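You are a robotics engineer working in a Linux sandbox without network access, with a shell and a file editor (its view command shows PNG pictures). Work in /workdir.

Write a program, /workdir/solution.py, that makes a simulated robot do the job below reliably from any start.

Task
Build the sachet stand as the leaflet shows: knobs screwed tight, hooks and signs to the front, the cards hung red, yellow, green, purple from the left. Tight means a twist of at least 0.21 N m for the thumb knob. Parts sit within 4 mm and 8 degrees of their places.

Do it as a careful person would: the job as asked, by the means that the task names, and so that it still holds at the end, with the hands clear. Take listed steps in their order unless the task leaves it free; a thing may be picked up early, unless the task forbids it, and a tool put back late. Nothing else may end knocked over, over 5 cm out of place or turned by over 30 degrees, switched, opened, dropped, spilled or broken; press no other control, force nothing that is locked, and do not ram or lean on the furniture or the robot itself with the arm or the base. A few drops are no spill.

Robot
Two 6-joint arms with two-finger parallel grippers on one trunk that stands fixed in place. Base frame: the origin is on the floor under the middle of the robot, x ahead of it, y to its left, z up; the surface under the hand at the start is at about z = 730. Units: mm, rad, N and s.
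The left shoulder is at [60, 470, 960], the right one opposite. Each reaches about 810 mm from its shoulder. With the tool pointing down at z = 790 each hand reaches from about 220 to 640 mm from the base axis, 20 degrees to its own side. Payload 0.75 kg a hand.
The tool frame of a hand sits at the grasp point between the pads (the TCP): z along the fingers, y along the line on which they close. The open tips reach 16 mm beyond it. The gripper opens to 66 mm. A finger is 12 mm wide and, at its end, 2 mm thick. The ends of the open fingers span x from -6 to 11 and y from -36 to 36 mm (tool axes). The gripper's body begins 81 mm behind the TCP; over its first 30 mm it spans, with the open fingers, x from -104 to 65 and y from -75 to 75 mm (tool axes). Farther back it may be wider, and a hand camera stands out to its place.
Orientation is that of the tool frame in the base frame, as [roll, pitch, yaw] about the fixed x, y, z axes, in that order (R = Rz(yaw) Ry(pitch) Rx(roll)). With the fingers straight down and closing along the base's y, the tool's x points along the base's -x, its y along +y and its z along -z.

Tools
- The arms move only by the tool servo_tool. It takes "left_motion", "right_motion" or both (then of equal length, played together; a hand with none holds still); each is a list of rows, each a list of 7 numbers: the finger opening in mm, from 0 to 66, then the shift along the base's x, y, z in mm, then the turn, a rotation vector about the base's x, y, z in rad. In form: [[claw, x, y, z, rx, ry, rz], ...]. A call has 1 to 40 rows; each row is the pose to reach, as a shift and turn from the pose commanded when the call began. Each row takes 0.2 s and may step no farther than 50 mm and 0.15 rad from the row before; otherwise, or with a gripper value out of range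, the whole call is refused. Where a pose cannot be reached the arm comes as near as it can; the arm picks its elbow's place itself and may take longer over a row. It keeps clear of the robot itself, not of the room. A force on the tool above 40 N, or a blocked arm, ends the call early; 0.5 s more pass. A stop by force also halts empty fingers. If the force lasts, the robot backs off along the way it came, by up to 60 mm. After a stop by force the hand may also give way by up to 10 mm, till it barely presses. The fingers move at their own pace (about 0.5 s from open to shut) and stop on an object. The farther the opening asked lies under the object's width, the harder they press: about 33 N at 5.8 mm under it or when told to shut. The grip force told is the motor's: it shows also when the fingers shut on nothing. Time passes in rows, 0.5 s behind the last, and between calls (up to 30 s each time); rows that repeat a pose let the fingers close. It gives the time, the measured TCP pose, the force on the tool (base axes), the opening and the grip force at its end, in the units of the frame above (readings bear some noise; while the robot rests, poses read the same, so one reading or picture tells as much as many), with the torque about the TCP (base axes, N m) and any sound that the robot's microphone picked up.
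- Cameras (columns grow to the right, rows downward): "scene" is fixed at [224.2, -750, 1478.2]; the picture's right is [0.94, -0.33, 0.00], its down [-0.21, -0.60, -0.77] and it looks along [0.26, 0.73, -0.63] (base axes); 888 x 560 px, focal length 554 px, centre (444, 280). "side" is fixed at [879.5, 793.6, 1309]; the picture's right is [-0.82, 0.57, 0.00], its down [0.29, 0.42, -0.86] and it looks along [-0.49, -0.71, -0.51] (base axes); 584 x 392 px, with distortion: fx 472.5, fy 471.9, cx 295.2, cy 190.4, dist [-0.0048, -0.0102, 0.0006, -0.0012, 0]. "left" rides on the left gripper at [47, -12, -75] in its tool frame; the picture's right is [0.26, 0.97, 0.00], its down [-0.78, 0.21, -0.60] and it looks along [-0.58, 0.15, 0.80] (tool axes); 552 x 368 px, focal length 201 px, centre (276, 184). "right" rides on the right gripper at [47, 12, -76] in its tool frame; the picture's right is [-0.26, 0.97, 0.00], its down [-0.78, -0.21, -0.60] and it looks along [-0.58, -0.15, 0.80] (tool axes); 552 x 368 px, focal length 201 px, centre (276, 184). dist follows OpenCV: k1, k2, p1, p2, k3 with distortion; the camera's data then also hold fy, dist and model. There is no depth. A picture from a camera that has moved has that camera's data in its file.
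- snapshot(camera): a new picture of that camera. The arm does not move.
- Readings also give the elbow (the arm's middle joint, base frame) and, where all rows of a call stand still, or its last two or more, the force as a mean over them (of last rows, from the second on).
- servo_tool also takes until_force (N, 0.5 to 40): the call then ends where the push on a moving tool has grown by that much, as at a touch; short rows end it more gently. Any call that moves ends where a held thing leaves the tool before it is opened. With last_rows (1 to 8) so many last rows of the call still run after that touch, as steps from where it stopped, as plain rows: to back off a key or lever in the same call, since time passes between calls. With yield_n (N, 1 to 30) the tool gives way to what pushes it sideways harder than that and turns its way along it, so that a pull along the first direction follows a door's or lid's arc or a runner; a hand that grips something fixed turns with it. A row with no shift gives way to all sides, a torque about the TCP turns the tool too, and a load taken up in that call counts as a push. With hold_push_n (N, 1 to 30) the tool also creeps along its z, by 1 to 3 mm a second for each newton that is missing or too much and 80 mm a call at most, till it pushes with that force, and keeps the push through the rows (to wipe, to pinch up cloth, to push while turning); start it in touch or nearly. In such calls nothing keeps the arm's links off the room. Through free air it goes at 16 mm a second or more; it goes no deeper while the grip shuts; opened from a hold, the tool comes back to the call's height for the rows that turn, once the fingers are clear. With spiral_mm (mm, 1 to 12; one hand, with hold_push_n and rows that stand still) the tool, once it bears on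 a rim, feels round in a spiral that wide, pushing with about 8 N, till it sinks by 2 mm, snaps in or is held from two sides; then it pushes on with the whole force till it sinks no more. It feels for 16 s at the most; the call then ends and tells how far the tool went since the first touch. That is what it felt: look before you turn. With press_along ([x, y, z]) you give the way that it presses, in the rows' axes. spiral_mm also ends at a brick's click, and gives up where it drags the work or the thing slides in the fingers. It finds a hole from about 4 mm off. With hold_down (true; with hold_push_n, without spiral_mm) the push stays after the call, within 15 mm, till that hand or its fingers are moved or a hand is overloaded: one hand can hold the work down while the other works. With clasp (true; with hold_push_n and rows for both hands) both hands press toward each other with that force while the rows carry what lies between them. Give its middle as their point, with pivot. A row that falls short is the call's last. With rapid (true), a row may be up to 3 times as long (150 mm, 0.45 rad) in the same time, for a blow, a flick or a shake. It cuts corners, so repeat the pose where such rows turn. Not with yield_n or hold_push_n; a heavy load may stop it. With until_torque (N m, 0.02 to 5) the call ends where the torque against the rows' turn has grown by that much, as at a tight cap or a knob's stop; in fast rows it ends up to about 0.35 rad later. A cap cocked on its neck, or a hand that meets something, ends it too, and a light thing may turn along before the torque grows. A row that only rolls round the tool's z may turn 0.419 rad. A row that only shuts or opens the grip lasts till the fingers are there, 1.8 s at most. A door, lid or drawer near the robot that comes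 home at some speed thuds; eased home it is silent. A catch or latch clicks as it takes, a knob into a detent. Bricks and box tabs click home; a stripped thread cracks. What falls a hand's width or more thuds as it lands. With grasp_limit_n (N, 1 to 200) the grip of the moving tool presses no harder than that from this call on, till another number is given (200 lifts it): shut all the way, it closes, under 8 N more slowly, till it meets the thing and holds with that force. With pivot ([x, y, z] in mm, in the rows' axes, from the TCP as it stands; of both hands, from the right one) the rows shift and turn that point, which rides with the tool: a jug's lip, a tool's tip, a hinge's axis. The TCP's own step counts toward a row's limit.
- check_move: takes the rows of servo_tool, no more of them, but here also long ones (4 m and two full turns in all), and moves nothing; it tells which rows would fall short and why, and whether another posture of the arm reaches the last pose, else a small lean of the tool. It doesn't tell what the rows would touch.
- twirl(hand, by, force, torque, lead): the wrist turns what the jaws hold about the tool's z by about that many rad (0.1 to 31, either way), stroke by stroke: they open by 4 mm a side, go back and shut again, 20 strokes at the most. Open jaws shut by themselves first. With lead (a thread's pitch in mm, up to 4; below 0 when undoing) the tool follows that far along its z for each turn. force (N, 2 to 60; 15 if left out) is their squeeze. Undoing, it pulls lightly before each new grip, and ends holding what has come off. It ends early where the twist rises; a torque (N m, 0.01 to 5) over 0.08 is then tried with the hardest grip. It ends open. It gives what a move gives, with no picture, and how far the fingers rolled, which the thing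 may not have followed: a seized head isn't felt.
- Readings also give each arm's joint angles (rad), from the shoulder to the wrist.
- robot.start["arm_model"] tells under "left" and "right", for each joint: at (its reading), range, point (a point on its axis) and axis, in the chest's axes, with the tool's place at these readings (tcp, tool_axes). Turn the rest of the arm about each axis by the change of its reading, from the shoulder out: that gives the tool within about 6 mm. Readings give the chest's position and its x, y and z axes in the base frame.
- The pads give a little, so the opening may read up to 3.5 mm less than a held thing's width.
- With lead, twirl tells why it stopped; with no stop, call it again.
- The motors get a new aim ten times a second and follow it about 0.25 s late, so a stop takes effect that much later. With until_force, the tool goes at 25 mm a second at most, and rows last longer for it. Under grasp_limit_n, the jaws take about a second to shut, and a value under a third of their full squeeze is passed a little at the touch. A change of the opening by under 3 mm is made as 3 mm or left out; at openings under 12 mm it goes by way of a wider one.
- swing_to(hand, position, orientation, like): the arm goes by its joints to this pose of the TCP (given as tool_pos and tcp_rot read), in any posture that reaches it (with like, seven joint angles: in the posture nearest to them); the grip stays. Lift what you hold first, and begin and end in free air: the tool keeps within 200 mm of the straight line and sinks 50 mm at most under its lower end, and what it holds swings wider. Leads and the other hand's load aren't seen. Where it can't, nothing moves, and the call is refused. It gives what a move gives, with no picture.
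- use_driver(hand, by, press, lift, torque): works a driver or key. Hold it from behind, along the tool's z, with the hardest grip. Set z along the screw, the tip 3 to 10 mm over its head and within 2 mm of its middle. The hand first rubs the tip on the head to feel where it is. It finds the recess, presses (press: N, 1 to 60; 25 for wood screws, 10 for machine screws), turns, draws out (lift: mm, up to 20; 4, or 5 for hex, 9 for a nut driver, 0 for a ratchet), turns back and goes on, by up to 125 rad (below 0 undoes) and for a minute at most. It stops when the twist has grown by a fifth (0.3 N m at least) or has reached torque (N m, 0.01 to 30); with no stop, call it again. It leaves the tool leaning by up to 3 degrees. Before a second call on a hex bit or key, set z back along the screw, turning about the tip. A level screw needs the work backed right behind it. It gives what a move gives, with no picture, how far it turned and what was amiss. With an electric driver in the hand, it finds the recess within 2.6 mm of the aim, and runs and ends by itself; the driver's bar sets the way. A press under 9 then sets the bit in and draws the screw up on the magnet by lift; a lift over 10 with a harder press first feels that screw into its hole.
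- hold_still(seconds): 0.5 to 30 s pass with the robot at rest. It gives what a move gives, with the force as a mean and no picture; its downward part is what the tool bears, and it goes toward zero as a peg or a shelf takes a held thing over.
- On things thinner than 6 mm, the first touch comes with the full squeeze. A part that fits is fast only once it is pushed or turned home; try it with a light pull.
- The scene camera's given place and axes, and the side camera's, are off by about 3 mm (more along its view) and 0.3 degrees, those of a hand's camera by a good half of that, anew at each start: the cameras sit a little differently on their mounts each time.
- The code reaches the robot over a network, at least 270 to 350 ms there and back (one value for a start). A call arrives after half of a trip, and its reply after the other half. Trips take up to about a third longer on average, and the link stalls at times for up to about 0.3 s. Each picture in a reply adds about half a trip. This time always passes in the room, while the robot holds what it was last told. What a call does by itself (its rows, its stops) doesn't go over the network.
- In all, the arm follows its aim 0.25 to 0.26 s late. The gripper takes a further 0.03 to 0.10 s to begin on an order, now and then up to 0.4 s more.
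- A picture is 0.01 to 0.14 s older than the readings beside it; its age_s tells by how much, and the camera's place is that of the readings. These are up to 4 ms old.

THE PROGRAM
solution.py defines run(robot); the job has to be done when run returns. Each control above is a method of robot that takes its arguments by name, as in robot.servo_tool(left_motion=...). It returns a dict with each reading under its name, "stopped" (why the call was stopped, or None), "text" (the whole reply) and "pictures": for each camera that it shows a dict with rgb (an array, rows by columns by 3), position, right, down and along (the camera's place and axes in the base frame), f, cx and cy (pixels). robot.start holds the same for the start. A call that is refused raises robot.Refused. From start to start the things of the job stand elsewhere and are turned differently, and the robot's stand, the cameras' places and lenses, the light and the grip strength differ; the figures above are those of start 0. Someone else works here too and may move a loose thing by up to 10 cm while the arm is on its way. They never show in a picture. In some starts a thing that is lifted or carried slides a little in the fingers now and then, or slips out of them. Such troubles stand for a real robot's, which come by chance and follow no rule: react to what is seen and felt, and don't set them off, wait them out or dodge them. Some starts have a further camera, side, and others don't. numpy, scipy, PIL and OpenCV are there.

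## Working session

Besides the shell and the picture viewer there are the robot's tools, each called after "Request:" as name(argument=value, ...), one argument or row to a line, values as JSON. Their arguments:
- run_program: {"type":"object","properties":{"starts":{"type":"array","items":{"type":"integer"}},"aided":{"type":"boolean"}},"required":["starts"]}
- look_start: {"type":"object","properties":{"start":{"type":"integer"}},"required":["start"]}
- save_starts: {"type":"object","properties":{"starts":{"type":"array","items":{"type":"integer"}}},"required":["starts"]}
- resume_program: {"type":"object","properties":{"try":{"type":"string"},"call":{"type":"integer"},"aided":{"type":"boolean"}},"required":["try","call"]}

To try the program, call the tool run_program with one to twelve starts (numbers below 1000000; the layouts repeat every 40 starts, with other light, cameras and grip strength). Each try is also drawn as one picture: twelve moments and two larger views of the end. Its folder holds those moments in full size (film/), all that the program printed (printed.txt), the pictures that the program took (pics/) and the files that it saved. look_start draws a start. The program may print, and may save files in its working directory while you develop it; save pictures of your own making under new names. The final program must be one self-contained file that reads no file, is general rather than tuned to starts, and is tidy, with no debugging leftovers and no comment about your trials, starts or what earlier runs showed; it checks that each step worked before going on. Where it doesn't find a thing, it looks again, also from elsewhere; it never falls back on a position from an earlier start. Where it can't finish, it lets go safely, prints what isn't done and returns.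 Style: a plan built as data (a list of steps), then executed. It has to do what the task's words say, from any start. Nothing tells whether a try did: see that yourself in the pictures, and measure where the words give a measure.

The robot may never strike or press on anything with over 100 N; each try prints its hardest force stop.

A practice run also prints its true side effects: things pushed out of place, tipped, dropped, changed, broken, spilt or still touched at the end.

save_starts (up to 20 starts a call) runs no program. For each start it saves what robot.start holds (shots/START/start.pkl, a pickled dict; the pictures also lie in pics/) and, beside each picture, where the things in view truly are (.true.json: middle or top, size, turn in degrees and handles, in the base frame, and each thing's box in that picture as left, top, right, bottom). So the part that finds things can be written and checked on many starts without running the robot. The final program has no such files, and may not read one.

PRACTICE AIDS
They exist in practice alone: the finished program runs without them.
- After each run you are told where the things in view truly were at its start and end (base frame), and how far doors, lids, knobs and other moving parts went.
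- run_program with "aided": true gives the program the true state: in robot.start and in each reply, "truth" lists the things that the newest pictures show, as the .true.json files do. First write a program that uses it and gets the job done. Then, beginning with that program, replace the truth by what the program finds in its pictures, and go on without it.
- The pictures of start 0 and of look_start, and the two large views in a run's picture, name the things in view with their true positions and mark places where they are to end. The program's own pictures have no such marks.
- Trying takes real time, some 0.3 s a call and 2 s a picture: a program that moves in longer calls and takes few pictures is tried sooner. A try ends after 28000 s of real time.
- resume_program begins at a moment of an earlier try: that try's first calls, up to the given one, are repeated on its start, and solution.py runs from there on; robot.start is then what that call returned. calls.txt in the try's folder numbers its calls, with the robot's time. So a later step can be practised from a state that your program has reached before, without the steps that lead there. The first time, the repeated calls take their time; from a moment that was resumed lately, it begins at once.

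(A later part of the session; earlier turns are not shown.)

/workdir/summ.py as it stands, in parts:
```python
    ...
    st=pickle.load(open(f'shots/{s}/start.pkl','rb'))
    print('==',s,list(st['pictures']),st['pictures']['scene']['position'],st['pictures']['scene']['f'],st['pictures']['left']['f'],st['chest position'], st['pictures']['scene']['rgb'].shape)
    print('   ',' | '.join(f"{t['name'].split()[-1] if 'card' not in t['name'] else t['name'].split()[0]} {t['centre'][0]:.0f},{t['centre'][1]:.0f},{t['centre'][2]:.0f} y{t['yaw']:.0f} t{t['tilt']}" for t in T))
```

View /workdir/v/a.png

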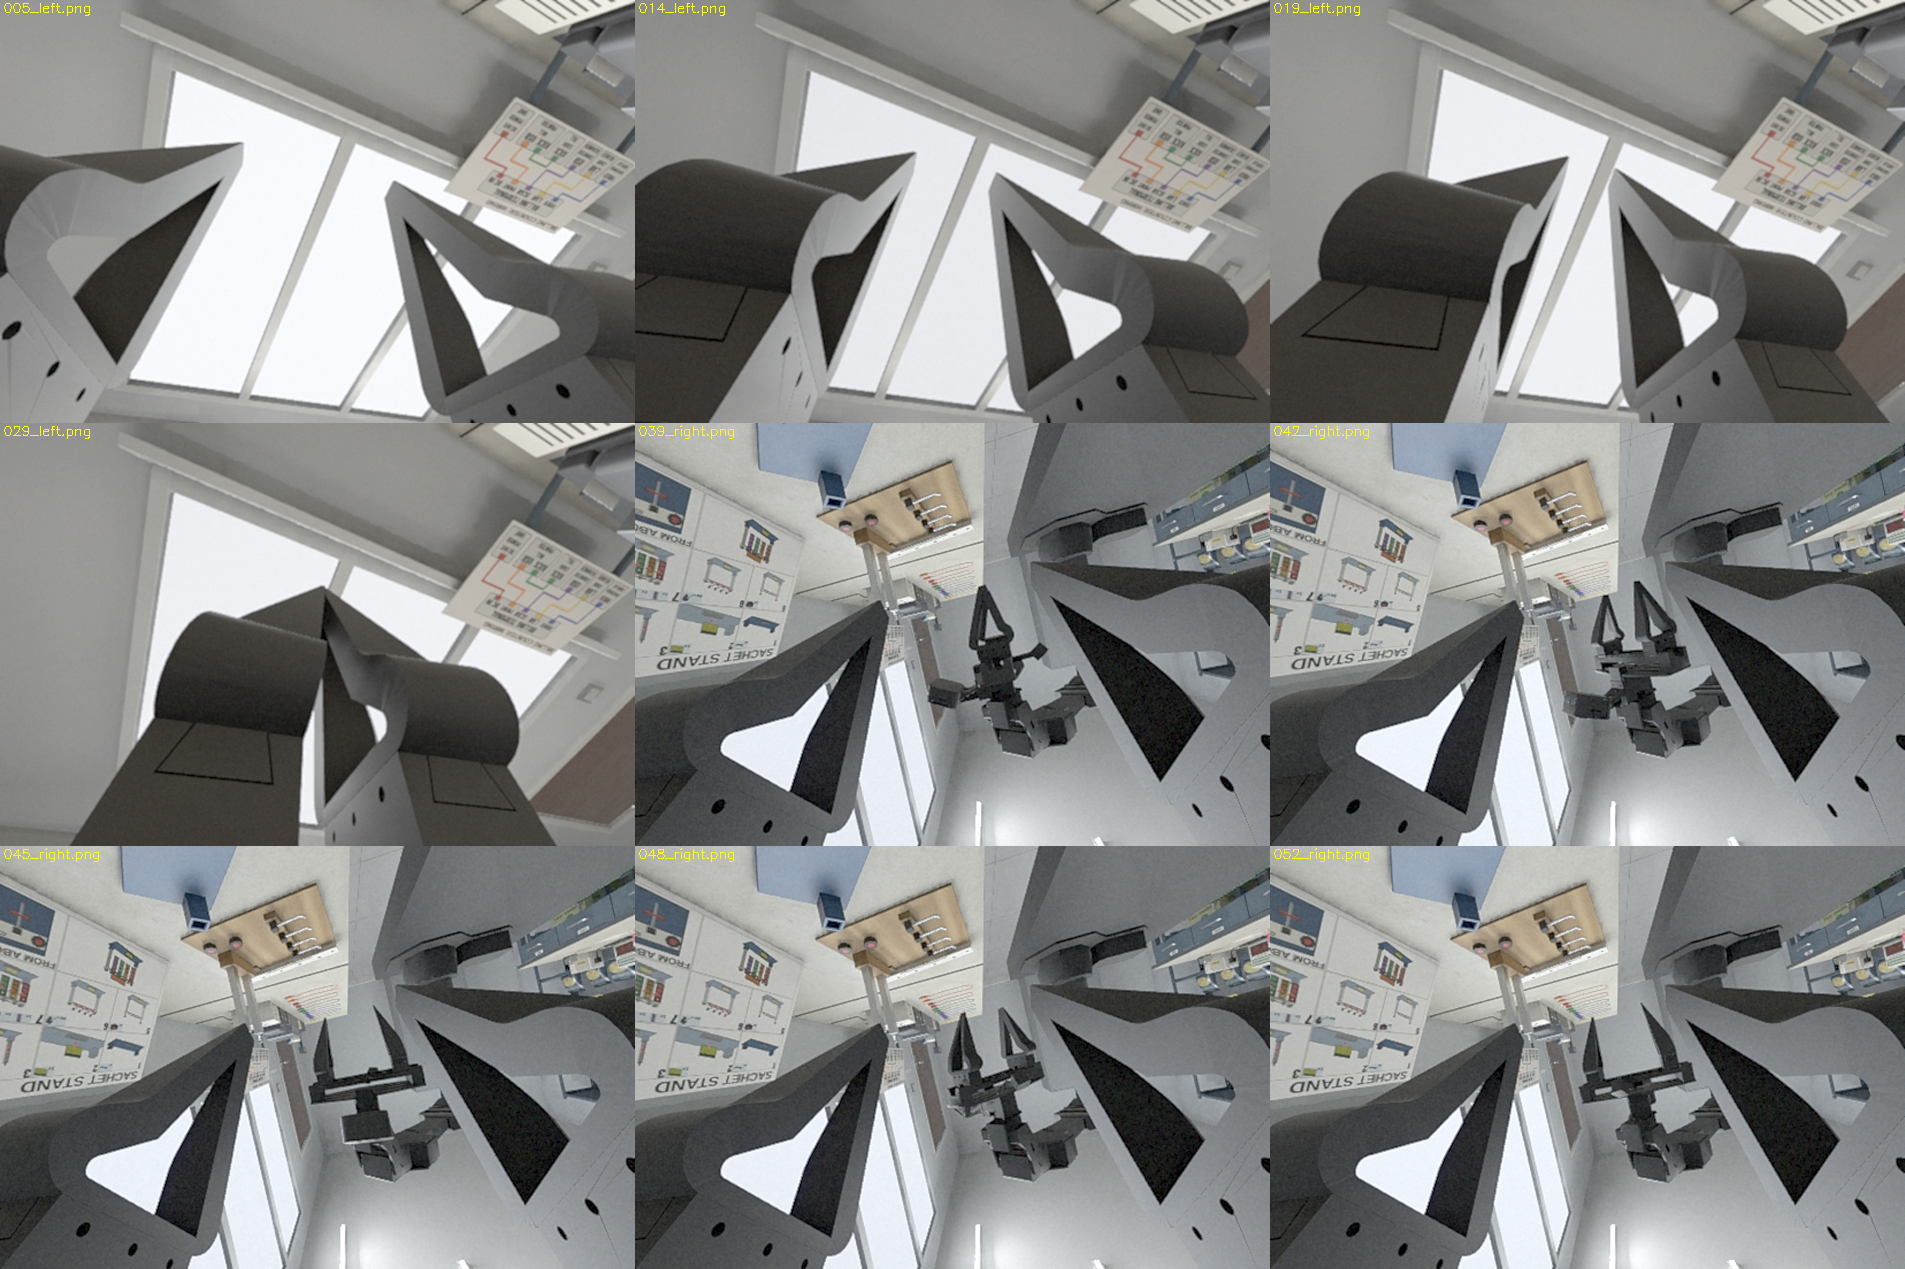

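```bash
cd /workdir; python3 - <<'E'
import sys; sys.path.insert(0,'dev')
from kin import *
R=np.array([[0.2559,-0.7758,-0.5768],[0.9667,0.2054,0.1527],[0,-0.5967,0.8025]]); c=np.array([47.1,-12.55,-76.5])
def ray(u,v,ox=0,oy=0): return R@np.array([((u-ox)/1.15-276)/200.8,((v-oy)/1.15-184)/200.8,1])
def tri(obs):
    A=[];b=[]
    for (u,v,ox,oy,sh) in obs:
        d=ray(u,v,ox,oy); d/=np.linalg.norm(d); M=np.eye(3)-np.outer(d,d); A.append(M); b.append(M@(c-[0,sh,0]))
    return np.linalg.lstsq(np.vstack(A),np.hstack(b),rcond=None)[0].round(1)
G=[(0,0,33),(635,0,17.5),(1270,0,10),(0,423,0)]
def T(n,s,*pts): print(n,tri([(p[0],p[1],g[0],g[1],s*g[2]) for p,g in zip(pts,G) if p]))
T('Ltip near',-1,(242,143),(916,152),(1569,156),(324,586))
T('Rtip near',1,(393,180),(997,172),(1613,168),(324,586))
T('Rtip far',1,(386,198),(989,190),(1609,186),None)
T('R hole apex',1,(403,215),(1005,208),(1620,203),None)
T('R hole low',1,(444,401),(1029,392),(1638,388),(325,806))
T('R knee',1,(490,262),(1073,248),(1675,241),(360,655))
T('R step in',1,(598,352),(1143,343),(1735,340),(398,752))
T('R step out',1,None,(1243,358),(1843,346),(515,758))
T('R bump out',1,None,(1235,290),(1825,265),(495,690))
T('L step out',-1,None,None,(1320,280),(157,715))
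T('L step in',-1,None,(792,293),(1490,302),(303,738))
T('L low',-1,(128,380),(832,385),(1505,390),None)
T('R outer bottom',1,None,None,(1880,423),(558,846))
E
```

```text
Ltip near [ 8.7  0.2 11.5]
Rtip near [ 6.5  0.7 16.3]
Rtip far [-1.3  0.1 13. ]
R hole apex [ 0.2  3.6 -1. ]
R hole low [-18.3   7.2 -56.5]
R knee [ 17.6   4.9 -39.8]
R step in [ 21.    4.9 -61.5]
R step out [ 20.8  24.2 -60.7]
R bump out [ 31.2  14.1 -57.2]
L step out [ 21.4 -23.7 -61.7]
L step in [ 19.4  -7.2 -60.6]
L low [-21.7  -4.8 -57.8]
R outer bottom [ 14.   31.2 -67.9]
```

```bash
cd /workdir; mkdir -p src; cat > src/a_maths.py <<'E'
"""Builds the sachet stand with both arms, guided by the hand cameras."""
from dataclasses import dataclass, field

import cv2
import numpy as np
from scipy.spatial.transform import Rotation

rad, deg, norm = np.radians, np.degrees, np.linalg.norm
X, Y, Z = np.eye(3)
HANDS = ("left", "right")
OTHER = {"left": "right", "right": "left"}
TABLE = 730.0


# ---------------------------------------------------------------- rigid motions

def pose(p=(0, 0, 0), R=None):
    T = np.eye(4)
    T[:3, 3] = p
    if R is not None:
        T[:3, :3] = R
    return T


def skew(w):
    return np.array([[0, -w[2], w[1]], [w[2], 0, -w[0]], [-w[1], w[0], 0.0]])


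def turn(w):
    angle = norm(w)
    if angle < 1e-12:
        return np.eye(3)
    K = skew(np.asarray(w) / angle)
    return np.eye(3) + np.sin(angle) * K + (1 - np.cos(angle)) * K @ K


def Rx(a):
    c, s = np.cos(a), np.sin(a)
    return np.array([[1, 0, 0], [0, c, -s], [0, s, c]])


def Ry(a):
    c, s = np.cos(a), np.sin(a)
    return np.array([[c, 0, s], [0, 1, 0], [-s, 0, c]])


def Rz(a):
    c, s = np.cos(a), np.sin(a)
    return np.array([[c, -s, 0], [s, c, 0], [0, 0, 1]])


def rotvec(R):
    return Rotation.from_matrix(R).as_rotvec()


def inv(T):
    return pose(-T[:3, :3].T @ T[:3, 3], T[:3, :3].T)


def apply(T, points):
    return np.asarray(points, float) @ T[:3, :3].T + T[:3, 3]


def adjoint(T):
    A = np.zeros((6, 6))
    A[:3, :3] = A[3:, 3:] = T[:3, :3]
    A[:3, 3:] = skew(T[:3, 3]) @ T[:3, :3]
    return A


def unit(v):
    return np.asarray(v, float) / (norm(v, axis=-1, keepdims=True) + 1e-12)


def wrap(a):
    return (a + np.pi) % (2 * np.pi) - np.pi


def yaw_of(T):
    return np.arctan2(T[1, 0], T[0, 0])


def flat(x, y, z, yaw):
    return pose((x, y, z), Rz(yaw))


def shifted(T, d):
    return pose(T[:3, 3] + d, T[:3, :3])


def difference(A, B):
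    """The shift and the turn, in base axes, that take pose A to pose B."""
    return B[:3, 3] - A[:3, 3], rotvec(B[:3, :3] @ A[:3, :3].T)


def angle_between(a, b):
    return deg(np.arccos(np.clip(unit(a) @ unit(b), -1, 1)))
E
cat > src/c_shape.py <<'E'


# ---------------------------------------------------------------- shapes

MATERIALS = ("any", "blue", "wood", "dark", "white", "red", "yellow", "green", "purple", "orange")


class Shape:
    """A rigid thing: convex solids, which hide what lies behind them, and edges to look for."""

    def __init__(self):
        self.solids, self.corners, self.parts = [], [], []
        self.cache = None

    def edge(self, a, b, face1, face2, material, radius=0.0, weight=1.0):
        """The faces are given as vectors from the edge across them; a radius makes it a rod's outline."""
        a, b = np.asarray(a, float), np.asarray(b, float)
        length = norm(b - a)
        trim = min(0.7, length / 8) if length > 4 else 0.0
        count = max(1, round(length - 2 * trim))
        along = trim + (np.arange(count) + 0.5) / count * (length - 2 * trim)
        points = a + np.outer(along / length, b - a)
        rest = np.r_[(b - a) / length, face1, face2, MATERIALS.index(material), radius, weight, len(self.parts)]
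        self.parts.append(np.hstack([points, np.tile(rest, (count, 1))]))
        return self

    def prism(self, outline, low, high, material, T=np.eye(4), weight=1.0, skip=""):
        """A convex, anticlockwise outline drawn out along z; skip names edges to leave out: b(ottom), t(op), s(ide)."""
        outline = np.asarray(outline, float)
        count, middle, R = len(outline), outline.mean(0), T[:3, :3]
        rise = R[:, 2] * (high - low)
        bottom = apply(T, np.c_[outline, np.full(count, low)])
        normals, offsets = [R[:, 2], -R[:, 2]], [R[:, 2] @ (bottom[0] + rise), -R[:, 2] @ bottom[0]]
        for i in range(count):
            a, b = bottom[i], bottom[(i + 1) % count]
            out = unit(np.cross(b - a, R[:, 2]))
            normals.append(out)
            offsets.append(out @ a)
            across = 2 * out * (out @ (apply(T, np.r_[middle, low]) - a))
            if material and "b" not in skip:
                self.edge(a, b, rise, across, material, weight=weight)
            if material and "t" not in skip:
                self.edge(a + rise, b + rise, -rise, across, material, weight=weight)
            if material and "s" not in skip:
                self.edge(a, a + rise, b - a, bottom[i - 1] - a, material, weight=weight)
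        self.solids.append((np.array(normals), np.array(offsets)))
        self.corners.append(np.vstack([bottom, bottom + rise]))
        return self

    def box(self, middle, size, material, **options):
        (x, y, z), (w, d, h) = middle, np.asarray(size) / 2
        return self.prism(rectangle(x, y, 2 * w, 2 * d), z - h, z + h, material, **options)

    def loop(self, outline, z, material, T=np.eye(4), inside=True, weight=1.0):
        """The rim of a hole or of a printed patch; the material lies inside it or around it."""
        points = apply(T, np.c_[outline, np.full(len(outline), z)])
        for a, b in zip(points, np.roll(points, -1, 0)):
            across = unit(np.cross(T[:3, 2], b - a))
            across = across * (across @ (points.mean(0) - a)) * (2 if inside else -2)
            self.edge(a, b, across, across, material, weight=weight)
        return self

    def rod(self, a, b, radius, material="any", weight=1.0, solid=True):
        for side in (radius, -radius):
            self.edge(a, b, np.zeros(3), np.zeros(3), material, side, weight)
        if solid:
            axis = unit(np.subtract(b, a))
            side = unit(np.cross(axis, X if abs(axis[0]) < 0.9 else Y))
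            T = pose(a, np.c_[side, np.cross(axis, side), axis])
            self.prism(ring(0, 0, radius, 6), 0, norm(np.subtract(b, a)), None, T)
        return self

    @property
    def samples(self):
        if self.cache is None:
            self.cache = np.vstack(self.parts)
        return self.cache


def rectangle(x, y, width, depth):
    return np.array([[-1, -1], [1, -1], [1, 1], [-1, 1]]) * [width / 2, depth / 2] + [x, y]


def ring(x, y, radius, count=16, phase=0.0):
    a = phase + np.arange(count) * 2 * np.pi / count
    return np.c_[x + radius * np.cos(a), y + radius * np.sin(a)]


def hidden(eye, points, solids, skin=0.25):
    """Which points the solids hide from the eye; all in one frame."""
    out = np.zeros(len(points), bool)
    rays = points - eye
    for normals, offsets in solids:
        gap = offsets - skin - normals @ eye
        rate = rays @ normals.T
        t = gap / np.where(np.abs(rate) < 1e-9, 1e-9, rate)
        enter = np.where(rate < 0, t, 0).max(1)
        leave = np.where(rate >= 0, t, 1).min(1)
        out |= enter < leave
    return out
E
cat > src/e_picture.py <<'E'


# ---------------------------------------------------------------- pictures

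DIRECTIONS = 12


def ramp(x, low, high):
    return np.clip((x - low) / (high - low), 0, 1)


def grey_level(rgb):
    """The colour that the neutral, well lit parts of a picture have."""
    pixels = cv2.blur(rgb, (5, 5))[::3, ::3].reshape(-1, 3).astype(float) + 1
    bright = pixels.mean(1)
    pixels = pixels[(bright > np.percentile(bright, 55)) & (bright < np.percentile(bright, 96))]
    cast = np.zeros(2)
    for limit in (0.22, 0.12, 0.08):
        tint = np.log(pixels[:, [0, 2]] / pixels[:, [1]])
        near = norm(tint - cast, axis=1) < limit
        if near.sum() > 50:
            cast = np.median(tint[near], 0)
    return np.exp([cast[0], 0, cast[1]]) * np.percentile(pixels[:, 1], 70)


class Picture:
    """One picture, with its colours told apart and its edges at hand."""

    def __init__(self, name, data, grey):
        self.name, self.f = name, data["f"]
        self.centre = np.array([data["cx"], data["cy"]]) - 0.5
        rgb = np.ascontiguousarray(data["rgb"][..., :3])
        if "dist" in data:
            given = np.array([[data["f"], 0, self.centre[0]], [0, data.get("fy", self.f), self.centre[1]], [0, 0, 1]])
            plain = np.array([[self.f, 0, self.centre[0]], [0, self.f, self.centre[1]], [0, 0, 1]])
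            rgb = cv2.undistort(rgb, given, np.array(data["dist"], float), None, plain)
        self.rgb = rgb
        self.size = np.array(rgb.shape[1::-1])
        self.colour = (rgb / grey).astype(np.float32)
        self.tone = cv2.GaussianBlur((self.colour + 0.12) ** 0.6, (0, 0), 0.6)
        self.blocked = np.zeros(rgb.shape[:2], np.uint8)
        self.maps, self.distances, self.edges = {}, {}, None
        grain = np.abs(self.tone[2:, 2:] - self.tone[:-2, 2:])[::3, ::3]
        self.noise = max(float(np.percentile(norm(grain, axis=2), 45)), 0.006)

    def project(self, points):
        """Points in the camera's frame to pixels."""
        return points[..., :2] / np.maximum(points[..., 2:], 1.0) * self.f + self.centre

    def rays(self, pixels):
        pixels = np.asarray(pixels, float)
        return np.concatenate([(pixels - self.centre) / self.f, np.ones_like(pixels[..., :1])], -1)

    def material(self, name):
        """How much each pixel looks like that material, from 0 to 1."""
        if name not in self.maps:
            if "tints" not in self.maps:
                soft = np.log(cv2.GaussianBlur(self.colour, (0, 0), 0.9) + 0.05)
                light = cv2.GaussianBlur(self.colour.max(2), (0, 0), 0.7)
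                self.maps["tints"] = soft[..., 0] - soft[..., 1], soft[..., 2] - soft[..., 1], light
            r, b, light = self.maps["tints"]
            self.maps[name] = {
                "any": lambda: np.ones_like(r),
                "blue": lambda: ramp(b - r, 0.2, 0.4) * ramp(-r, 0.03, 0.12) * ramp(b, 0.03, 0.12),
                "wood": lambda: ramp(r - b, 0.2, 0.36) * ramp(r, 0.02, 0.08) * ramp(-r, -0.5, -0.38)
                * ramp(-b, 0.05, 0.15) * ramp(b, -0.95, -0.7),
                "dark": lambda: ramp(-light, -0.68, -0.48) * ramp(-np.abs(r - b), -0.55, -0.3),
                "white": lambda: ramp(light, 0.6, 0.95) * ramp(-np.abs(r - b), -0.3, -0.15),
                "red": lambda: ramp(r, 0.42, 0.62) * ramp(b, -0.5, -0.3) * ramp(-b, -0.45, -0.25),
                "yellow": lambda: ramp(-b, 0.65, 0.9) * ramp(-r, -0.45, -0.32) * ramp(r, -0.2, -0.08),
                "green": lambda: ramp(-r, 0.25, 0.45) * ramp(-b, 0.12, 0.3),
                "purple": lambda: ramp(r, 0.12, 0.28) * ramp(b, 0.25, 0.5),
                "orange": lambda: ramp(r, 0.3, 0.45) * ramp(-b, 0.45, 0.7),
            }[name]().astype(np.float32)
        return self.maps[name]

    def edge_distance(self, material, direction):
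        """The distance to the nearest edge that has the material on the side of that direction."""
        if self.edges is None:
            soft = cv2.GaussianBlur(self.tone, (0, 0), 0.7)
            gx, gy = (cv2.Sobel(soft, cv2.CV_32F, *order, scale=1000 / 4) for order in ((1, 0), (0, 1)))
            level = 1000 * (0.022 + 1.1 * self.noise)
            rows, cols = np.nonzero(cv2.Canny(gx.astype(np.int16), gy.astype(np.int16), 0.6 * level, level, L2gradient=True))
            gx, gy = gx[rows, cols], gy[rows, cols]
            self.edges = rows, cols, 0.5 * np.arctan2(2 * (gx * gy).sum(1), (gx * gx - gy * gy).sum(1))
        key = material, direction % (DIRECTIONS // 2) if material == "any" else direction
        if key not in self.distances:
            rows, cols, angles = self.edges
            a = direction * 2 * np.pi / DIRECTIONS
            keep = (np.abs(np.cos(angles - a)) > 0.9) & (self.blocked[rows, cols] == 0)
            pixels, step = np.c_[cols, rows][keep], np.array([np.cos(a), np.sin(a)])
            if material != "any" and len(pixels):
                near = self.material(material)
                pixels = pixels[np.maximum(sample(near, pixels + 1.5 * step), sample(near, pixels + 3 * step)) > 0.4]
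            free = np.ones(self.blocked.shape, np.uint8)
            free[pixels[:, 1], pixels[:, 0]] = 0
            self.distances[key] = np.minimum(cv2.distanceTransform(free, cv2.DIST_L2, 3) * 4, 255).astype(np.uint8)
        return self.distances[key]


def sample(image, pixels):
    """The image at these (column, row) places, interpolated."""
    pixels = np.asarray(pixels, np.float32)
    count = pixels[..., 0].size
    padded = np.zeros((-(-count // 1000) * 1000 or 1000, 2), np.float32)
    padded[:count] = pixels.reshape(-1, 2)
    values = cv2.remap(image, padded.reshape(-1, 1000, 2), None, cv2.INTER_LINEAR, borderMode=cv2.BORDER_REPLICATE)
    return values.reshape(len(padded), -1)[:count].reshape(pixels.shape[:-1] + image.shape[2:])
E
cat > dev/t_mat.py <<'E'
import pickle,sys
exec(''.join(open(f'/workdir/src/{n}.py').read() for n in ('a_maths','c_shape','e_picture')))
COL={'blue':(255,100,0),'wood':(60,120,170),'dark':(40,40,40),'white':(255,255,255),'red':(0,0,255),'yellow':(0,255,255),'green':(0,200,0),'purple':(255,0,200),'orange':(0,140,255)}
def show(p):
    A=np.array([p.material(m) for m in COL]); k=A.argmax(0); out=np.array(list(COL.values()),np.uint8)[k]; out[A.max(0)<0.5]=128
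    return out
ims=[]
for run,ks in (('005_start17',(6,26,46,56,60,66)),):
    L=pickle.load(open(f'runs/{run}/log.pkl','rb'))
    for k in ks:
        (c,d),=L[k][2]['pictures'].items(); g=grey_level(L[0][2]['pictures'][c]['rgb']); p=Picture(c,d,g); print(g.round(),p.noise)
        o=show(p); p.edge_distance('any',0); o[p.edges[0],p.edges[1]]=(0,255,0) if 0 else (0,0,0); ims.append(o)
for n in (18,21,24):
    s=pickle.load(open(f'shots/{n}/start.pkl','rb')); d=s['pictures']['scene']; p=Picture('s',d,grey_level(d['rgb'])); ims.append(show(p)[150:518,170:722])
cv2.imwrite('v/a.png',np.vstack([np.hstack(ims[i:i+3]) for i in (0,3,6)]))
E
python3 dev/t_mat.py
```

```text
[125. 129. 127.] 0.01216113567352295
[125. 129. 127.] 0.01210998184978962
[125. 129. 127.] 0.010452663525938988
[112. 120. 120.] 0.022976363077759743
[112. 120. 120.] 0.022903628647327423
[112. 120. 120.] 0.023062322288751602
```

View /workdir/v/a.png

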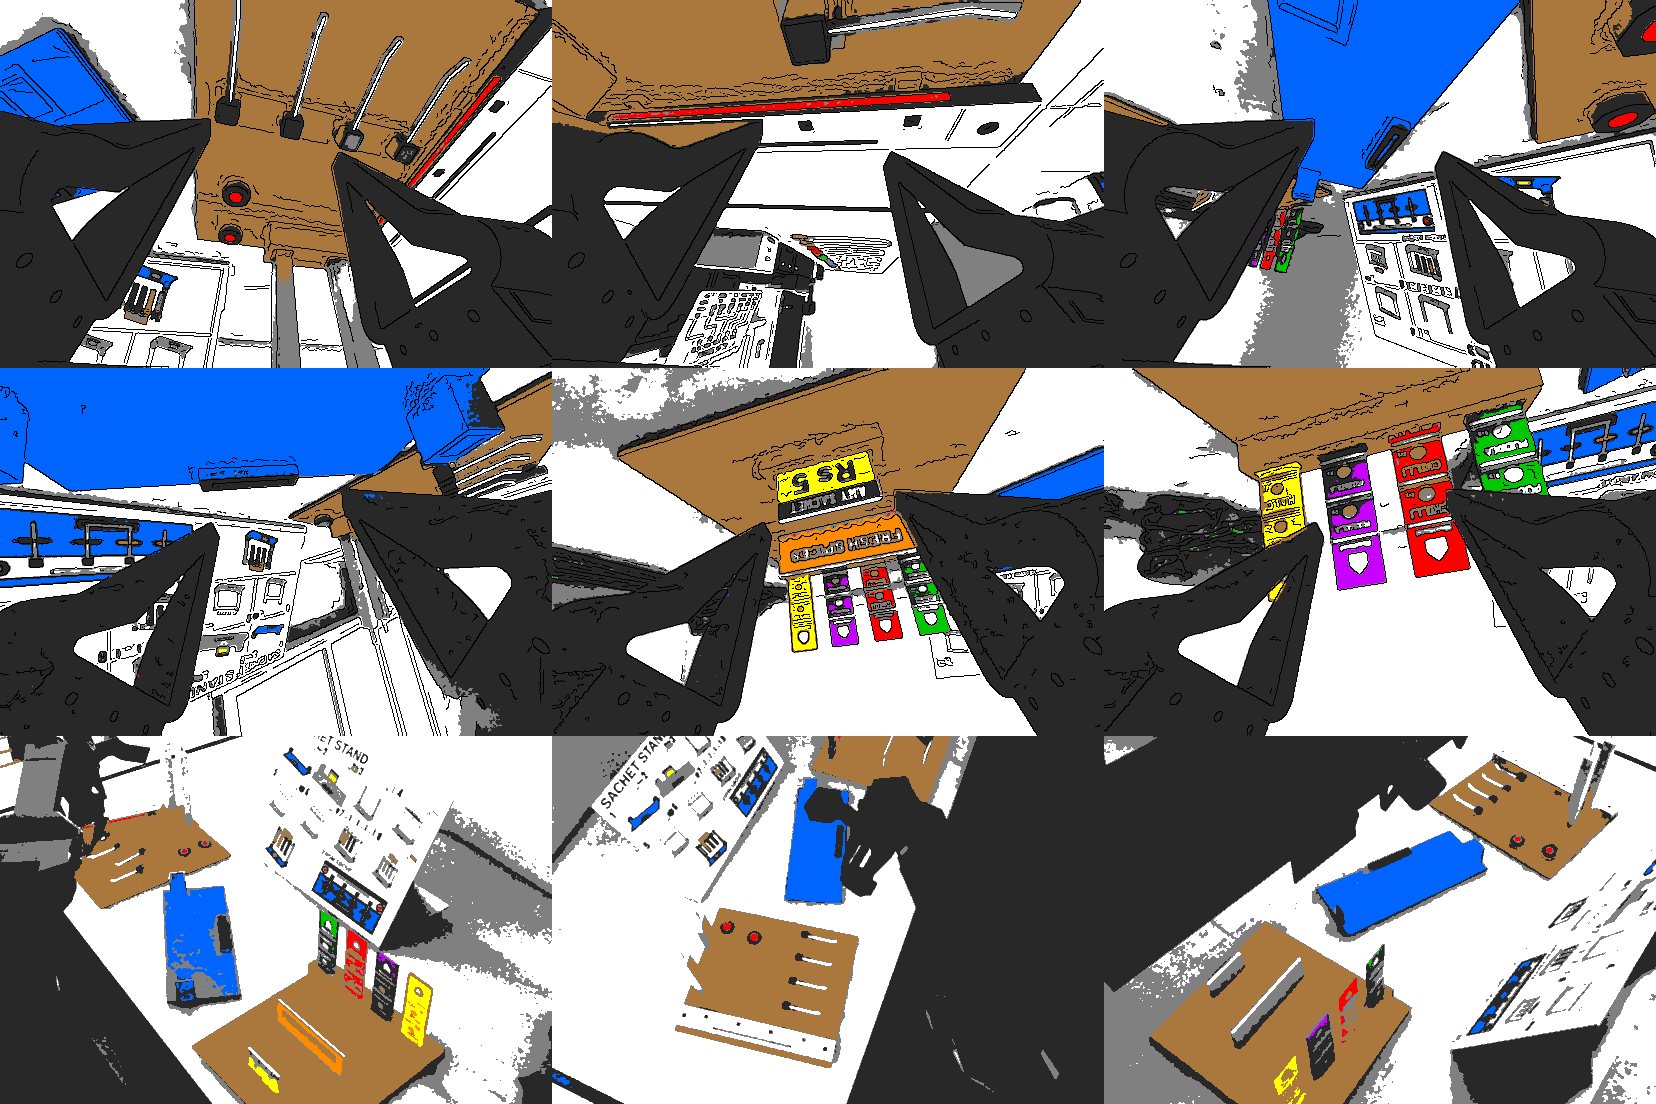

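```bash
cd /workdir; cat > src/f_estimate.py <<'E'


# ---------------------------------------------------------------- the estimate of where everything is

def spread(shift, tilt, lift=None, spin=None):
    """Standard deviations of a pose (mm and degrees): along and about x and y, then along and about z."""
    lift, spin = shift if lift is None else lift, tilt if spin is None else spin
    return np.array([shift, shift, lift, rad(tilt), rad(tilt), rad(spin)])


@dataclass
class Frame:
    parent: str
    columns: slice
    base: np.ndarray
    shape: Shape = None
    shown: bool = True


@dataclass
class Sighting:
    """The edge samples of one thing that a picture can show."""
    name: str
    points: np.ndarray
    tangents: np.ndarray
    sides: np.ndarray
    outline: np.ndarray
    materials: np.ndarray
    weights: np.ndarray
    edges: np.ndarray


@dataclass
class Fit:
    """What a picture says: the correction, what remains unsure, and the share of each thing's edges that was found."""
    step: np.ndarray = None
    shrink: np.ndarray = None
    surprise: float = 0.0
    support: dict = field(default_factory=dict)
    counts: dict = field(default_factory=dict)

    @property
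    def share(self):
        return sum(self.support[n] * c for n, c in self.counts.items()) / max(1, sum(self.counts.values()))


class Estimate:
    """A tree of frames with one joint covariance, corrected by fitting the things' edges to pictures."""

    def __init__(self):
        self.frames, self.arms = {}, {}
        self.P = np.zeros((0, 0))
        self.random = np.random.default_rng(0)

    def grow(self, sigma):
        n = len(self.P)
        self.P = np.pad(self.P, (0, len(sigma)))
        self.P[n:, n:] = np.diag(np.square(sigma))
        return slice(n, n + len(sigma))

    def put(self, name, parent, base, sigma, shape=None):
        """Sets a frame down afresh, forgetting what was known about it."""
        if name not in self.frames:
            self.frames[name] = Frame(parent, self.grow(sigma), base.copy(), shape)
            return
        frame = self.frames[name]
        frame.parent, frame.base, frame.shape, frame.shown = parent, base.copy(), shape or frame.shape, True
        self.P[frame.columns] = self.P[:, frame.columns] = 0
        self.loosen(name, sigma)

    def loosen(self, name, sigma, about=np.eye(4)):
        """Adds doubt about a frame, given in the axes of another pose in that frame."""
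        c, A = self.frames[name].columns, adjoint(about)
        self.P[c, c] += A @ np.diag(np.square(sigma)) @ A.T

    def pose(self, name, step=None):
        if name is None:
            return np.eye(4)
        if name in self.arms:
            return self.arms[name].true_pose(step)
        frame = self.frames[name]
        T = self.pose(frame.parent, step) @ frame.base
        return T if step is None else T @ pose(step[frame.columns][:3], turn(step[frame.columns][3:]))

    def relative(self, name, to):
        return inv(self.pose(to)) @ self.pose(name)

    def twists(self, name):
        """How each unknown moves a frame, as twists in the base frame."""
        S = np.zeros((6, len(self.P)))
        while name is not None:
            if name in self.arms:
                S[:, self.arms[name].columns] = self.arms[name].twists()
                break
            S[:, self.frames[name].columns] = adjoint(self.pose(name))
            name = self.frames[name].parent
        return S

    def doubt(self, name, to, at=(0, 0, 0)):
        """The covariance of a frame's point and turn against another frame, in base axes."""
        A = adjoint(pose(-apply(self.pose(name), at))) @ (self.twists(name) - self.twists(to))
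        return A @ self.P @ A.T

    def attach(self, name, parent):
        """From now on the frame rides on another parent."""
        frame = self.frames[name]
        A = np.eye(len(self.P))
        A[frame.columns] = adjoint(inv(self.pose(name))) @ (self.twists(name) - self.twists(parent))
        frame.base, frame.parent = self.relative(name, parent), parent
        self.P = A @ self.P @ A.T

    def accept(self, fit):
        for frame in self.frames.values():
            frame.base = frame.base @ pose(fit.step[frame.columns][:3], turn(fit.step[frame.columns][3:]))
        for arm in self.arms.values():
            arm.errors += fit.step[arm.columns]
        self.P = self.P - fit.shrink
        self.P = (self.P + self.P.T) / 2

    def observe(self, A, misfit, sigma):
        """Takes in a direct measurement: A times the unknowns equals the misfit."""
        gain = self.P @ A.T @ np.linalg.inv(A @ self.P @ A.T + np.diag(np.square(sigma)))
        self.accept(Fit(gain @ misfit, gain @ A @ self.P))

    def sighting(self, picture, name, step=None, spacing=3.0):
        eye = self.pose(picture.name, step)
        T = inv(eye) @ self.pose(name, step)
        S = self.frames[name].shape.samples
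        points, tangents = apply(T, S[:, :3]), S[:, 3:6] @ T[:3, :3].T
        bulge = unit(np.cross(tangents, points)) * S[:, 13:14]
        points = points + bulge
        pixels = picture.project(points)
        along = picture.project(points + tangents) - pixels
        normals = unit(along[:, ::-1] * [1, -1])
        widths = [((picture.project(points + 0.02 * (S[:, k:k + 3] @ T[:3, :3].T - 2 * bulge)) - pixels) * normals).sum(1) * 50
                  for k in (6, 9)]
        narrow, wide = np.sort(np.abs(widths), 0)
        outline = (widths[0] * widths[1] > 0) | (narrow < 0.3)
        keep = np.diff(np.floor(np.cumsum(np.minimum(norm(along, axis=1) / spacing, 1))), prepend=0) > 0
        keep &= (points[:, 2] > 12) & np.all((pixels > 4) & (pixels < picture.size - 5), 1)
        keep &= np.where(outline, wide > 1.0, narrow > 3.0)
        index = np.flatnonzero(keep)
        cells = np.round(pixels[index]).astype(int)
        index = index[picture.blocked[cells[:, 1], cells[:, 0]] == 0]
        for other, frame in self.frames.items():
            if frame.shape and frame.shown and frame.shape.solids and len(index):
                back = inv(self.pose(other, step)) @ eye
                index = index[~hidden(back[:3, 3], apply(back, points[index]), frame.shape.solids)]
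        return Sighting(name, apply(inv(T), points[index]), S[index, 3:6], np.sign(widths[0] + widths[1])[index],
                        outline[index], S[index, 12].astype(int), S[index, 14], S[index, 15].astype(int))

    def project(self, picture, sightings, step, moves):
        """Pixels, inward normals, depths and the pixels' derivatives for all samples."""
        eye, out = inv(self.pose(picture.name, step)), []
        for s in sightings:
            T = eye @ self.pose(s.name, step)
            p = apply(T, s.points)
            pixels = picture.project(p)
            normals = unit((picture.project(p + s.tangents @ T[:3, :3].T) - pixels)[:, ::-1] * [1, -1]) * s.sides[:, None]
            move = moves[s.name]
            dp = move[:3] + np.cross(move[3:].T, p[:, None, :]).transpose(0, 2, 1)
            depth = np.maximum(p[:, 2], 5)[:, None, None]
            out.append((pixels, normals, depth.ravel(), picture.f / depth * (dp[:, :2] - p[:, :2, None] / depth * dp[:, 2:])))
        return [np.concatenate(column) for column in zip(*out)]

    def fit(self, picture, names, effort=1.0):
        """Searches the picture, as widely as the doubt asks, for the things' edges. Changes nothing."""
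        sightings = [s for s in (self.sighting(picture, n) for n in names) if len(s.points)]
        if sum(len(s.points) for s in sightings) < 8:
            return Fit(np.zeros(len(self.P)), 0 * self.P, 0.0, dict.fromkeys(names, 0.0), dict.fromkeys(names, 0))
        own, back = self.twists(picture.name), adjoint(inv(self.pose(picture.name)))
        A = {n: back @ (self.twists(n) - own) for n in names}
        stack = np.vstack([a * np.repeat([1, 100], 3)[:, None] for a in A.values()])
        values, vectors = np.linalg.eigh(stack @ self.P @ stack.T)
        gain = self.P @ stack.T @ (vectors[:, values > 1e-4] / np.sqrt(values[values > 1e-4]))
        moves = {n: a @ gain for n, a in A.items()}
        guesses = self.search(picture, sightings, gain, moves, effort)
        fits = [self.refine(picture, names, gain, moves, z) for z in guesses]
        return max(fits, key=lambda f: f.share - 0.002 * f.surprise ** 2)

    def search(self, picture, sightings, gain, moves, effort):
        """A coarse search by distance to like edges; gives the best few distinct guesses."""
        size = gain.shape[1]
        pixels, normals, _, J = self.project(picture, sightings, None, moves)
        materials = np.concatenate([s.materials for s in sightings])
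        weights = np.concatenate([s.weights * np.where(s.outline, 1, 0.4) for s in sightings])
        some = self.random.permutation(len(pixels))[:260]
        pixels, normals, J, materials, weights = (a[some] for a in (pixels, normals, J, materials, weights))
        across = np.einsum("ni,nik->nk", normals, J)
        values, axes = np.linalg.eigh(across.T @ across / len(some))
        reach = np.sqrt(np.maximum(values, 0))
        if size == 0 or reach.max() < 0.8:
            return [np.zeros(size)]
        axes, reach = axes[:, reach > 0.25], reach[reach > 0.25]
        bins = np.round(np.arctan2(normals[:, 1], normals[:, 0]) * DIRECTIONS / (2 * np.pi)).astype(int) % DIRECTIONS
        keys, layer = np.unique(np.c_[materials, bins], axis=0, return_inverse=True)
        layers = np.stack([picture.edge_distance(MATERIALS[m], b) for m, b in keys])
        layers = np.pad(np.where(picture.blocked > 0, 254, np.minimum(layers, 250)), ((0, 0), (1, 1), (1, 1)), constant_values=254)
        (width, height), layer = picture.size + 2, layer.ravel()
        slopes = (J @ axes).astype(np.float32)

        def score(zs, scale):
            z = zs.astype(np.float32)
            u = np.clip(pixels[:, 0] + 1.5 + z @ slopes[:, 0].T, 0, width - 1).astype(np.int32)
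            v = np.clip(pixels[:, 1] + 1.5 + z @ slopes[:, 1].T, 0, height - 1).astype(np.int32)
            table = np.exp(-0.5 * (np.arange(256) / 4 / scale) ** 2).astype(np.float32)
            table[254] = 0.25
            return table[layers.ravel()[(layer * height + v) * width + u]] @ weights / weights.sum() - 0.004 * (zs ** 2).sum(1)

        def leaders(zs, scores, apart, most):
            chosen, order = [], np.argsort(-scores)[:400]
            while len(order) and len(chosen) < most:
                chosen.append(order[0])
                order = order[norm((zs[order] - zs[order[0]]) * reach, axis=1) > apart]
            return zs[chosen], scores[chosen]

        scale = float(np.clip(norm(reach) / 3.5, 1.5, 9))
        count = int(effort * np.clip(150 * np.prod(np.maximum(1.6 * reach / scale, 1)), 300, 5000))
        zs = np.vstack([np.zeros(len(reach)), 1.35 * self.random.standard_normal((count, len(reach)))])
        zs, scores = leaders(zs, score(zs, scale), scale, 24)
        while True:
            for shrink in (0.9, 0.5):
                jumps = self.random.standard_normal((len(zs), 36, len(reach))) * np.minimum(shrink * scale / reach, 0.7)
                jumps[:, 0] = 0
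                tries = zs[:, None] + jumps
                scores = score(tries.reshape(-1, len(reach)), scale).reshape(len(zs), -1)
                zs, scores = tries[np.arange(len(zs)), scores.argmax(1)], scores.max(1)
            if scale <= 1.5:
                break
            zs, scores = leaders(zs, scores, 0.7 * scale, max(8, len(zs) * 2 // 3))
            scale = max(1.5, scale * 0.62)
        zs, scores = leaders(zs, scores, 2.0, 3)
        return [axes @ z for z, s in zip(zs, scores) if s > scores[0] - 0.08]

    @staticmethod
    def match(picture, pixels, normals, materials, scale):
        """For each sample, the offset along its normal to the likeliest edge, and how clear that edge is."""
        span = int(2 * min(2.5 * scale, 8)) + 3
        offsets = np.arange(-span - 2, span + 3) / 2
        line = pixels[:, None] + offsets[:, None] * normals[:, None]
        sideways = (normals[:, ::-1] * [1, -1])[:, None]
        tones = sum(sample(picture.tone, line + k * sideways) for k in (-2.2, -0.75, 0.75, 2.2)) / 4
        strength = norm(tones[:, 3:-1] - tones[:, 1:-3], axis=2) + norm(tones[:, 4:] - tones[:, :-4], axis=2) / 2
        offsets, line = offsets[2:-2], line[:, 2:-2]
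        likeness = np.ones_like(strength)
        for m in set(materials) - {0}:
            rows = materials == m
            near = picture.material(MATERIALS[m])
            likeness[rows] = np.maximum(*(sample(near, line[rows] + k * normals[rows, None]) for k in (1.5, 3.0)))
        before, peak, after = strength[:, :-2], strength[:, 1:-1], strength[:, 2:]
        clear = ramp(peak, 0.008 + 0.55 * picture.noise, 0.03 + 1.6 * picture.noise) * (0.3 + 0.7 * likeness[:, 1:-1])
        clear *= (peak >= before) & (peak > after)
        merit = clear * np.sqrt(peak) * np.exp(-0.5 * (offsets[1:-1] / (1.3 * scale)) ** 2)
        best = np.arange(len(pixels)), merit.argmax(1)
        curve = np.minimum(before[best] - 2 * peak[best] + after[best], -1e-9)
        return offsets[1:-1][best[1]] + np.clip(0.25 * (before[best] - after[best]) / curve, -0.25, 0.25), clear[best]

    def refine(self, picture, names, gain, moves, z):
        """Gauss-Newton on the edges found near the guess."""
        size = len(z)
        sightings = [self.sighting(picture, n, gain @ z) for n in names]
        counts = {s.name: len(s.points) for s in sightings}
        if sum(counts.values()) < 8:
            return Fit(0 * gain @ z, 0 * self.P, 0.0, dict.fromkeys(names, 0.0), counts)
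        materials, trust = (np.concatenate([getattr(s, k) for s in sightings]) for k in ("materials", "weights"))
        owner = np.repeat(np.arange(len(names)), list(counts.values()))
        edge = np.unique(owner * 1000 + np.concatenate([s.edges for s in sightings]), return_inverse=True)[1]
        for scale in (2.5, 1.8, 1.3, 1.0, 0.9):
            pixels, normals, depth, J = self.project(picture, sightings, gain @ z, moves)
            offsets, clear = self.match(picture, pixels, normals, materials, scale)
            J = np.einsum("ni,nik->nk", normals, J)
            bias = 0.3 ** 2 + (0.22 * picture.f / depth) ** 2
            width = np.sqrt((0.8 * scale) ** 2 + bias)
            change = np.zeros(size)
            for _ in range(3):
                rest = offsets - J @ change
                good = clear / (1 + (rest / width) ** 2) ** 2
                w = trust * good / (0.5 ** 2 + 0.5 * bias * np.bincount(edge, good)[edge])
                H = np.eye(size) + (J * w[:, None]).T @ J
                change = np.linalg.solve(H, J.T @ (w * offsets) - z)
            z = z + change
        found = (np.abs(offsets - J @ change) < 1.2 * width) * np.minimum(1.5 * clear, 1)
        support = {n: float(found[owner == i] @ trust[owner == i] / max(trust[owner == i].sum(), 1e-9)) for i, n in enumerate(names)}
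        return Fit(gain @ z, gain @ (np.eye(size) - np.linalg.inv(H)) @ gain.T, float(norm(z)), support, counts)
E
cat > dev/shapes0.py <<'E'
# parametric shapes for offline calibration
PAR=dict(f_t=6,f_w=304,f_d=124,s_x=132,s_y=35,s_o=33,s_i=21.5,s_c=1.5,h_y=-48,h_w=86,h_d=16,h_t=22,h_sw=71,h_sd=5,
 b_hx=132,b_hy=0,b_hr=5.5,b_qx1=30,b_qx2=90,b_qy=-5,b_q=7,b_sy=10,b_sw=151,b_sd=5,b_rw=210,b_rh=8,b_rz=0,
 L_w=300,L_d=290,L_x=0,L_y=0,Lp_x=0,Lp_y=0,Lp_w=104,Lp_d=34,Lp_t=40,Lh_x=0,Lh_y=0,Lh_w=170,Lh_d=22,Lh_t=24,
 p_t=200,p_r=4,k_w=15,k_d=15,k_h=16,w_z=8,w_l=55,w_e=68,w_ez=14,w_r=2,w_z2=8,n_r=15,n_l=5,n_c=8,
 c_t=2,c_a=142,c_s=133,c_b=120,c_w=9,R_w=290,R_d=290,R_x=0,R_y=0,Rc_y=125,Rc_w=270,Rc_d=24,Rc_t=45,Rp_w=84,Rp_d=16,Rp_t=20,Rh_w=164)
def mk_foot(p):
    s=Shape().box((0,0,p['f_t']/2),(p['f_w'],p['f_d'],p['f_t']),'blue')
    for x in (-p['s_x'],p['s_x']):
        s.prism(rectangle(x,p['s_y'],p['s_o'],p['s_o']),p['f_t'],50,'blue',skip='b',weight=0.5)
        s.loop(rectangle(x,p['s_y'],p['s_i'],p['s_i']),50,'any',inside=False)
    s.prism(rectangle(0,p['h_y'],p['h_w'],p['h_d']),p['f_t'],p['h_t'],'dark')
    s.loop(rectangle(0,p['h_y'],p['h_sw'],p['h_sd']),p['h_t'],'dark',weight=0.4)
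    return s
def mk_bar(p):
    s=Shape().box((0,0,7),(298,34,14),'any')
    for k in (-1,1):
        s.loop(ring(k*p['b_hx'],p['b_hy'],p['b_hr']),14,'white',inside=False)
        for x in (p['b_qx1'],p['b_qx2']): s.loop(rectangle(k*x,p['b_qy'],p['b_q'],p['b_q']),14,'white',inside=False)
    s.loop(rectangle(0,p['b_sy'],p['b_sw'],p['b_sd']),14,'white',inside=False)
    s.loop(rectangle(0,7+p['b_rz'],p['b_rw'],p['b_rh']),17,'red',pose(R=Rx(np.pi/2)))
    return s
def mk_post(p):
    s=Shape().box((0,0,p['p_t']/2),(20,20,p['p_t']),'any')
    s.rod((0,0,p['p_t']),(0,0,226),p['p_r']).loop(ring(0,0,p['p_r'],10),226,'any')
    return s
def mk_hook(p):
    s=Shape().box((0,0,p['k_h']/2),(p['k_w'],p['k_d'],p['k_h']),'dark')
    s.rod((0,-p['k_d']/2,p['w_z']),(0,-p['w_l'],p['w_z2']),p['w_r']).rod((0,-p['w_l'],p['w_z2']),(0,-p['w_e'],p['w_ez']),p['w_r'])
    s.edge((-1.5,-p['w_e'],p['w_ez']),(1.5,-p['w_e'],p['w_ez']),Y*9,Y*9,'any')
    return s
def mk_knob(p):
    s=Shape().prism(ring(0,0,p['n_r'],8,np.pi/8),p['n_l'],16,'dark').loop(ring(0,0,p['n_c']),16,'red')
    return s
UPR=pose(R=Rx(np.pi/2))
def mk_card(p,c):
    s=Shape().box((0,0,75),(42,p['c_t'],150),c); w=p['c_w']
    s.loop([(-w,p['c_b']),(w,p['c_b']),(w,p['c_s']),(0,p['c_a']),(-w,p['c_s'])],0,c,UPR,inside=False)
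    return s
def mk_left(p):
    s=Shape().box((p['L_x'],p['L_y'],4),(p['L_w'],p['L_d'],8),'wood')
    s.prism(rectangle(p['Lp_x'],p['Lp_y'],p['Lp_w'],p['Lp_d']),8,p['Lp_t'],'wood',skip='b',weight=0.4)
    s.prism(rectangle(p['Lh_x'],p['Lh_y'],p['Lh_w'],p['Lh_d']),8,p['Lh_t'],'wood',skip='b',weight=0.3)
    return s
def mk_right(p):
    s=Shape().box((p['R_x'],p['R_y'],4),(p['R_w'],p['R_d'],8),'wood')
    s.prism(rectangle(0,p['Rc_y'],p['Rc_w'],p['Rc_d']),8,p['Rc_t'],'wood',skip='b',weight=0.4)
    s.prism(rectangle(0,0,p['Rh_w'],p['Rp_d']),8,p['Rp_t'],'wood',skip='b',weight=0.3)
    s.prism(rectangle(0,-90,p['Rp_w'],p['Rp_d']),8,p['Rp_t'],'wood',skip='b',weight=0.3)
    return s
def mk_sign(w,h): return Shape().box((0,0,h/2),(w,4,h),'any')
E
cat > dev/base.py <<'E'
import pickle,sys,json,time,glob,os
def _src(*names): return ''.join(open(f'/workdir/src/{n}.py').read() for n in names)
exec(compile(_src('a_maths','c_shape','e_picture','f_estimate'),'core','exec'))
np.set_printoptions(precision=2,suppress=True,linewidth=170)
def campose(p): return pose(p['position'],Rotation.from_matrix(np.array([p['right'],p['down'],p['along']]).T).as_matrix())
def rectify(pic,T,z,x0,x1,y0,y1,k):
    xs,ys=np.meshgrid(np.arange(x0,x1,1/k),np.arange(y1,y0,-1/k)); P=np.dstack([xs,ys,xs*0+z])
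    return sample(pic.rgb,pic.project(apply(T,P)))
def truth(n):
    T={}
    for c in ('scene',):
        for t in json.load(open(f'/workdir/shots/{n}/pics/000_{c}.true.json'))['things']: T.setdefault(t['name'],[]).append(t)
    return T
E
python3 - <<'E'
exec(open('/workdir/dev/base.py').read())
# average rectified scene views in the trays' frames
for name,k in (('L',0),('R',1)):
    acc=[]
    for n in range(40):
        s=pickle.load(open(f'shots/{n}/start.pkl','rb')); d=s['pictures']['scene']; p=Picture('s',d,grey_level(d['rgb'])); t=truth(n)
        if name=='L':
            a,b=[np.array(q['centre']) for q in t['square post']]; m=(a+b)/2; T=flat(m[0],m[1],730,rad(t['square post'][0]['yaw'])); box=(-200,200,-320,80)
        else:
            m=t['spice header'][0]['centre']; T=flat(m[0],m[1],730,rad(t['spice header'][0]['yaw'])); box=(-200,200,-200,200)
        acc.append(rectify(p,inv(campose(d))@T,8,*box,2))
        if n in (0,6,17,36):
            print(name,n,[(k.split()[-1],apply(inv(T),q['centre']).round().tolist()) for k,v in t.items() for q in v if abs(apply(inv(T),q['centre'])[0])<200])
    im=np.median(acc,0).astype('uint8')[:,:,::-1].copy()
    for i in range(0,800,100): cv2.line(im,(i,0),(i,8),(0,0,255)); cv2.line(im,(0,i),(8,i),(0,0,255))
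    cv2.imwrite(f'v/{name}.png',im)
cv2.imwrite('v/a.png',np.hstack([cv2.imread('v/L.png'),cv2.imread('v/R.png')]))
E
```

```text
L 0 [('bar', [-124.0, -133.0, 15.0]), ('post', [-35.0, 0.0, 121.0]), ('post', [35.0, 0.0, 121.0]), ('hook', [-29.0, -186.0, 24.0]), ('hook', [19.0, -186.0, 24.0]), ('hook', [67.0, -186.0, 24.0]), ('hook', [115.0, -185.0, 24.0]), ('knob', [100.0, 5.0, 16.0]), ('knob', [100.0, -65.0, 16.0])]
L 6 [('bar', [-103.0, -83.0, 23.0]), ('post', [-35.0, 0.0, 121.0]), ('post', [35.0, -0.0, 121.0]), ('hook', [-32.0, -186.0, 24.0]), ('hook', [16.0, -185.0, 24.0]), ('hook', [56.0, -165.0, 19.0]), ('hook', [112.0, -186.0, 24.0]), ('knob', [100.0, 4.0, 16.0]), ('knob', [99.0, -66.0, 16.0])]
L 17 [('bar', [-87.0, -111.0, 23.0]), ('post', [-35.0, -0.0, 121.0]), ('post', [35.0, 0.0, 121.0]), ('hook', [-29.0, -186.0, 24.0]), ('hook', [19.0, -186.0, 24.0]), ('hook', [67.0, -185.0, 24.0]), ('hook', [115.0, -185.0, 24.0]), ('knob', [100.0, 5.0, 16.0]), ('knob', [100.0, -65.0, 16.0])]
L 36 [('bar', [-89.0, -110.0, 23.0]), ('post', [-35.0, 0.0, 121.0]), ('post', [35.0, 0.0, 121.0]), ('hook', [-31.0, -186.0, 24.0]), ('hook', [17.0, -186.0, 24.0]), ('hook', [65.0, -186.0, 24.0]), ('hook', [113.0, -186.0, 24.0]), ('knob', [100.0, 5.0, 16.0]), ('knob', [86.0, -75.0, 16.0])]
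R 0 [('plate', [-0.0, -90.0, 34.0]), ('header', [0.0, -0.0, 39.0]), ('card', [-33.0, 126.0, 83.0]), ('card', [96.0, 125.0, 83.0]), ('card', [-96.0, 126.0, 83.0]), ('card', [31.0, 125.0, 83.0])]
R 6 [('plate', [-0.0, -89.0, 34.0]), ('header', [0.0, 0.0, 39.0]), ('card', [-32.0, 125.0, 83.0]), ('card', [96.0, 126.0, 83.0]), ('card', [-96.0, 125.0, 83.0]), ('card', [32.0, 125.0, 83.0])]
R 17 [('plate', [1.0, -90.0, 34.0]), ('header', [0.0, 0.0, 39.0]), ('card', [-33.0, 125.0, 83.0]), ('card', [95.0, 126.0, 83.0]), ('card', [-97.0, 125.0, 83.0]), ('card', [31.0, 126.0, 83.0])]
R 36 [('plate', [0.0, -89.0, 34.0]), ('header', [0.0, 0.0, 39.0]), ('card', [-34.0, 125.0, 83.0]), ('card', [94.0, 126.0, 83.0]), ('card', [-97.0, 125.0, 83.0]), ('card', [30.0, 125.0, 83.0])]
```

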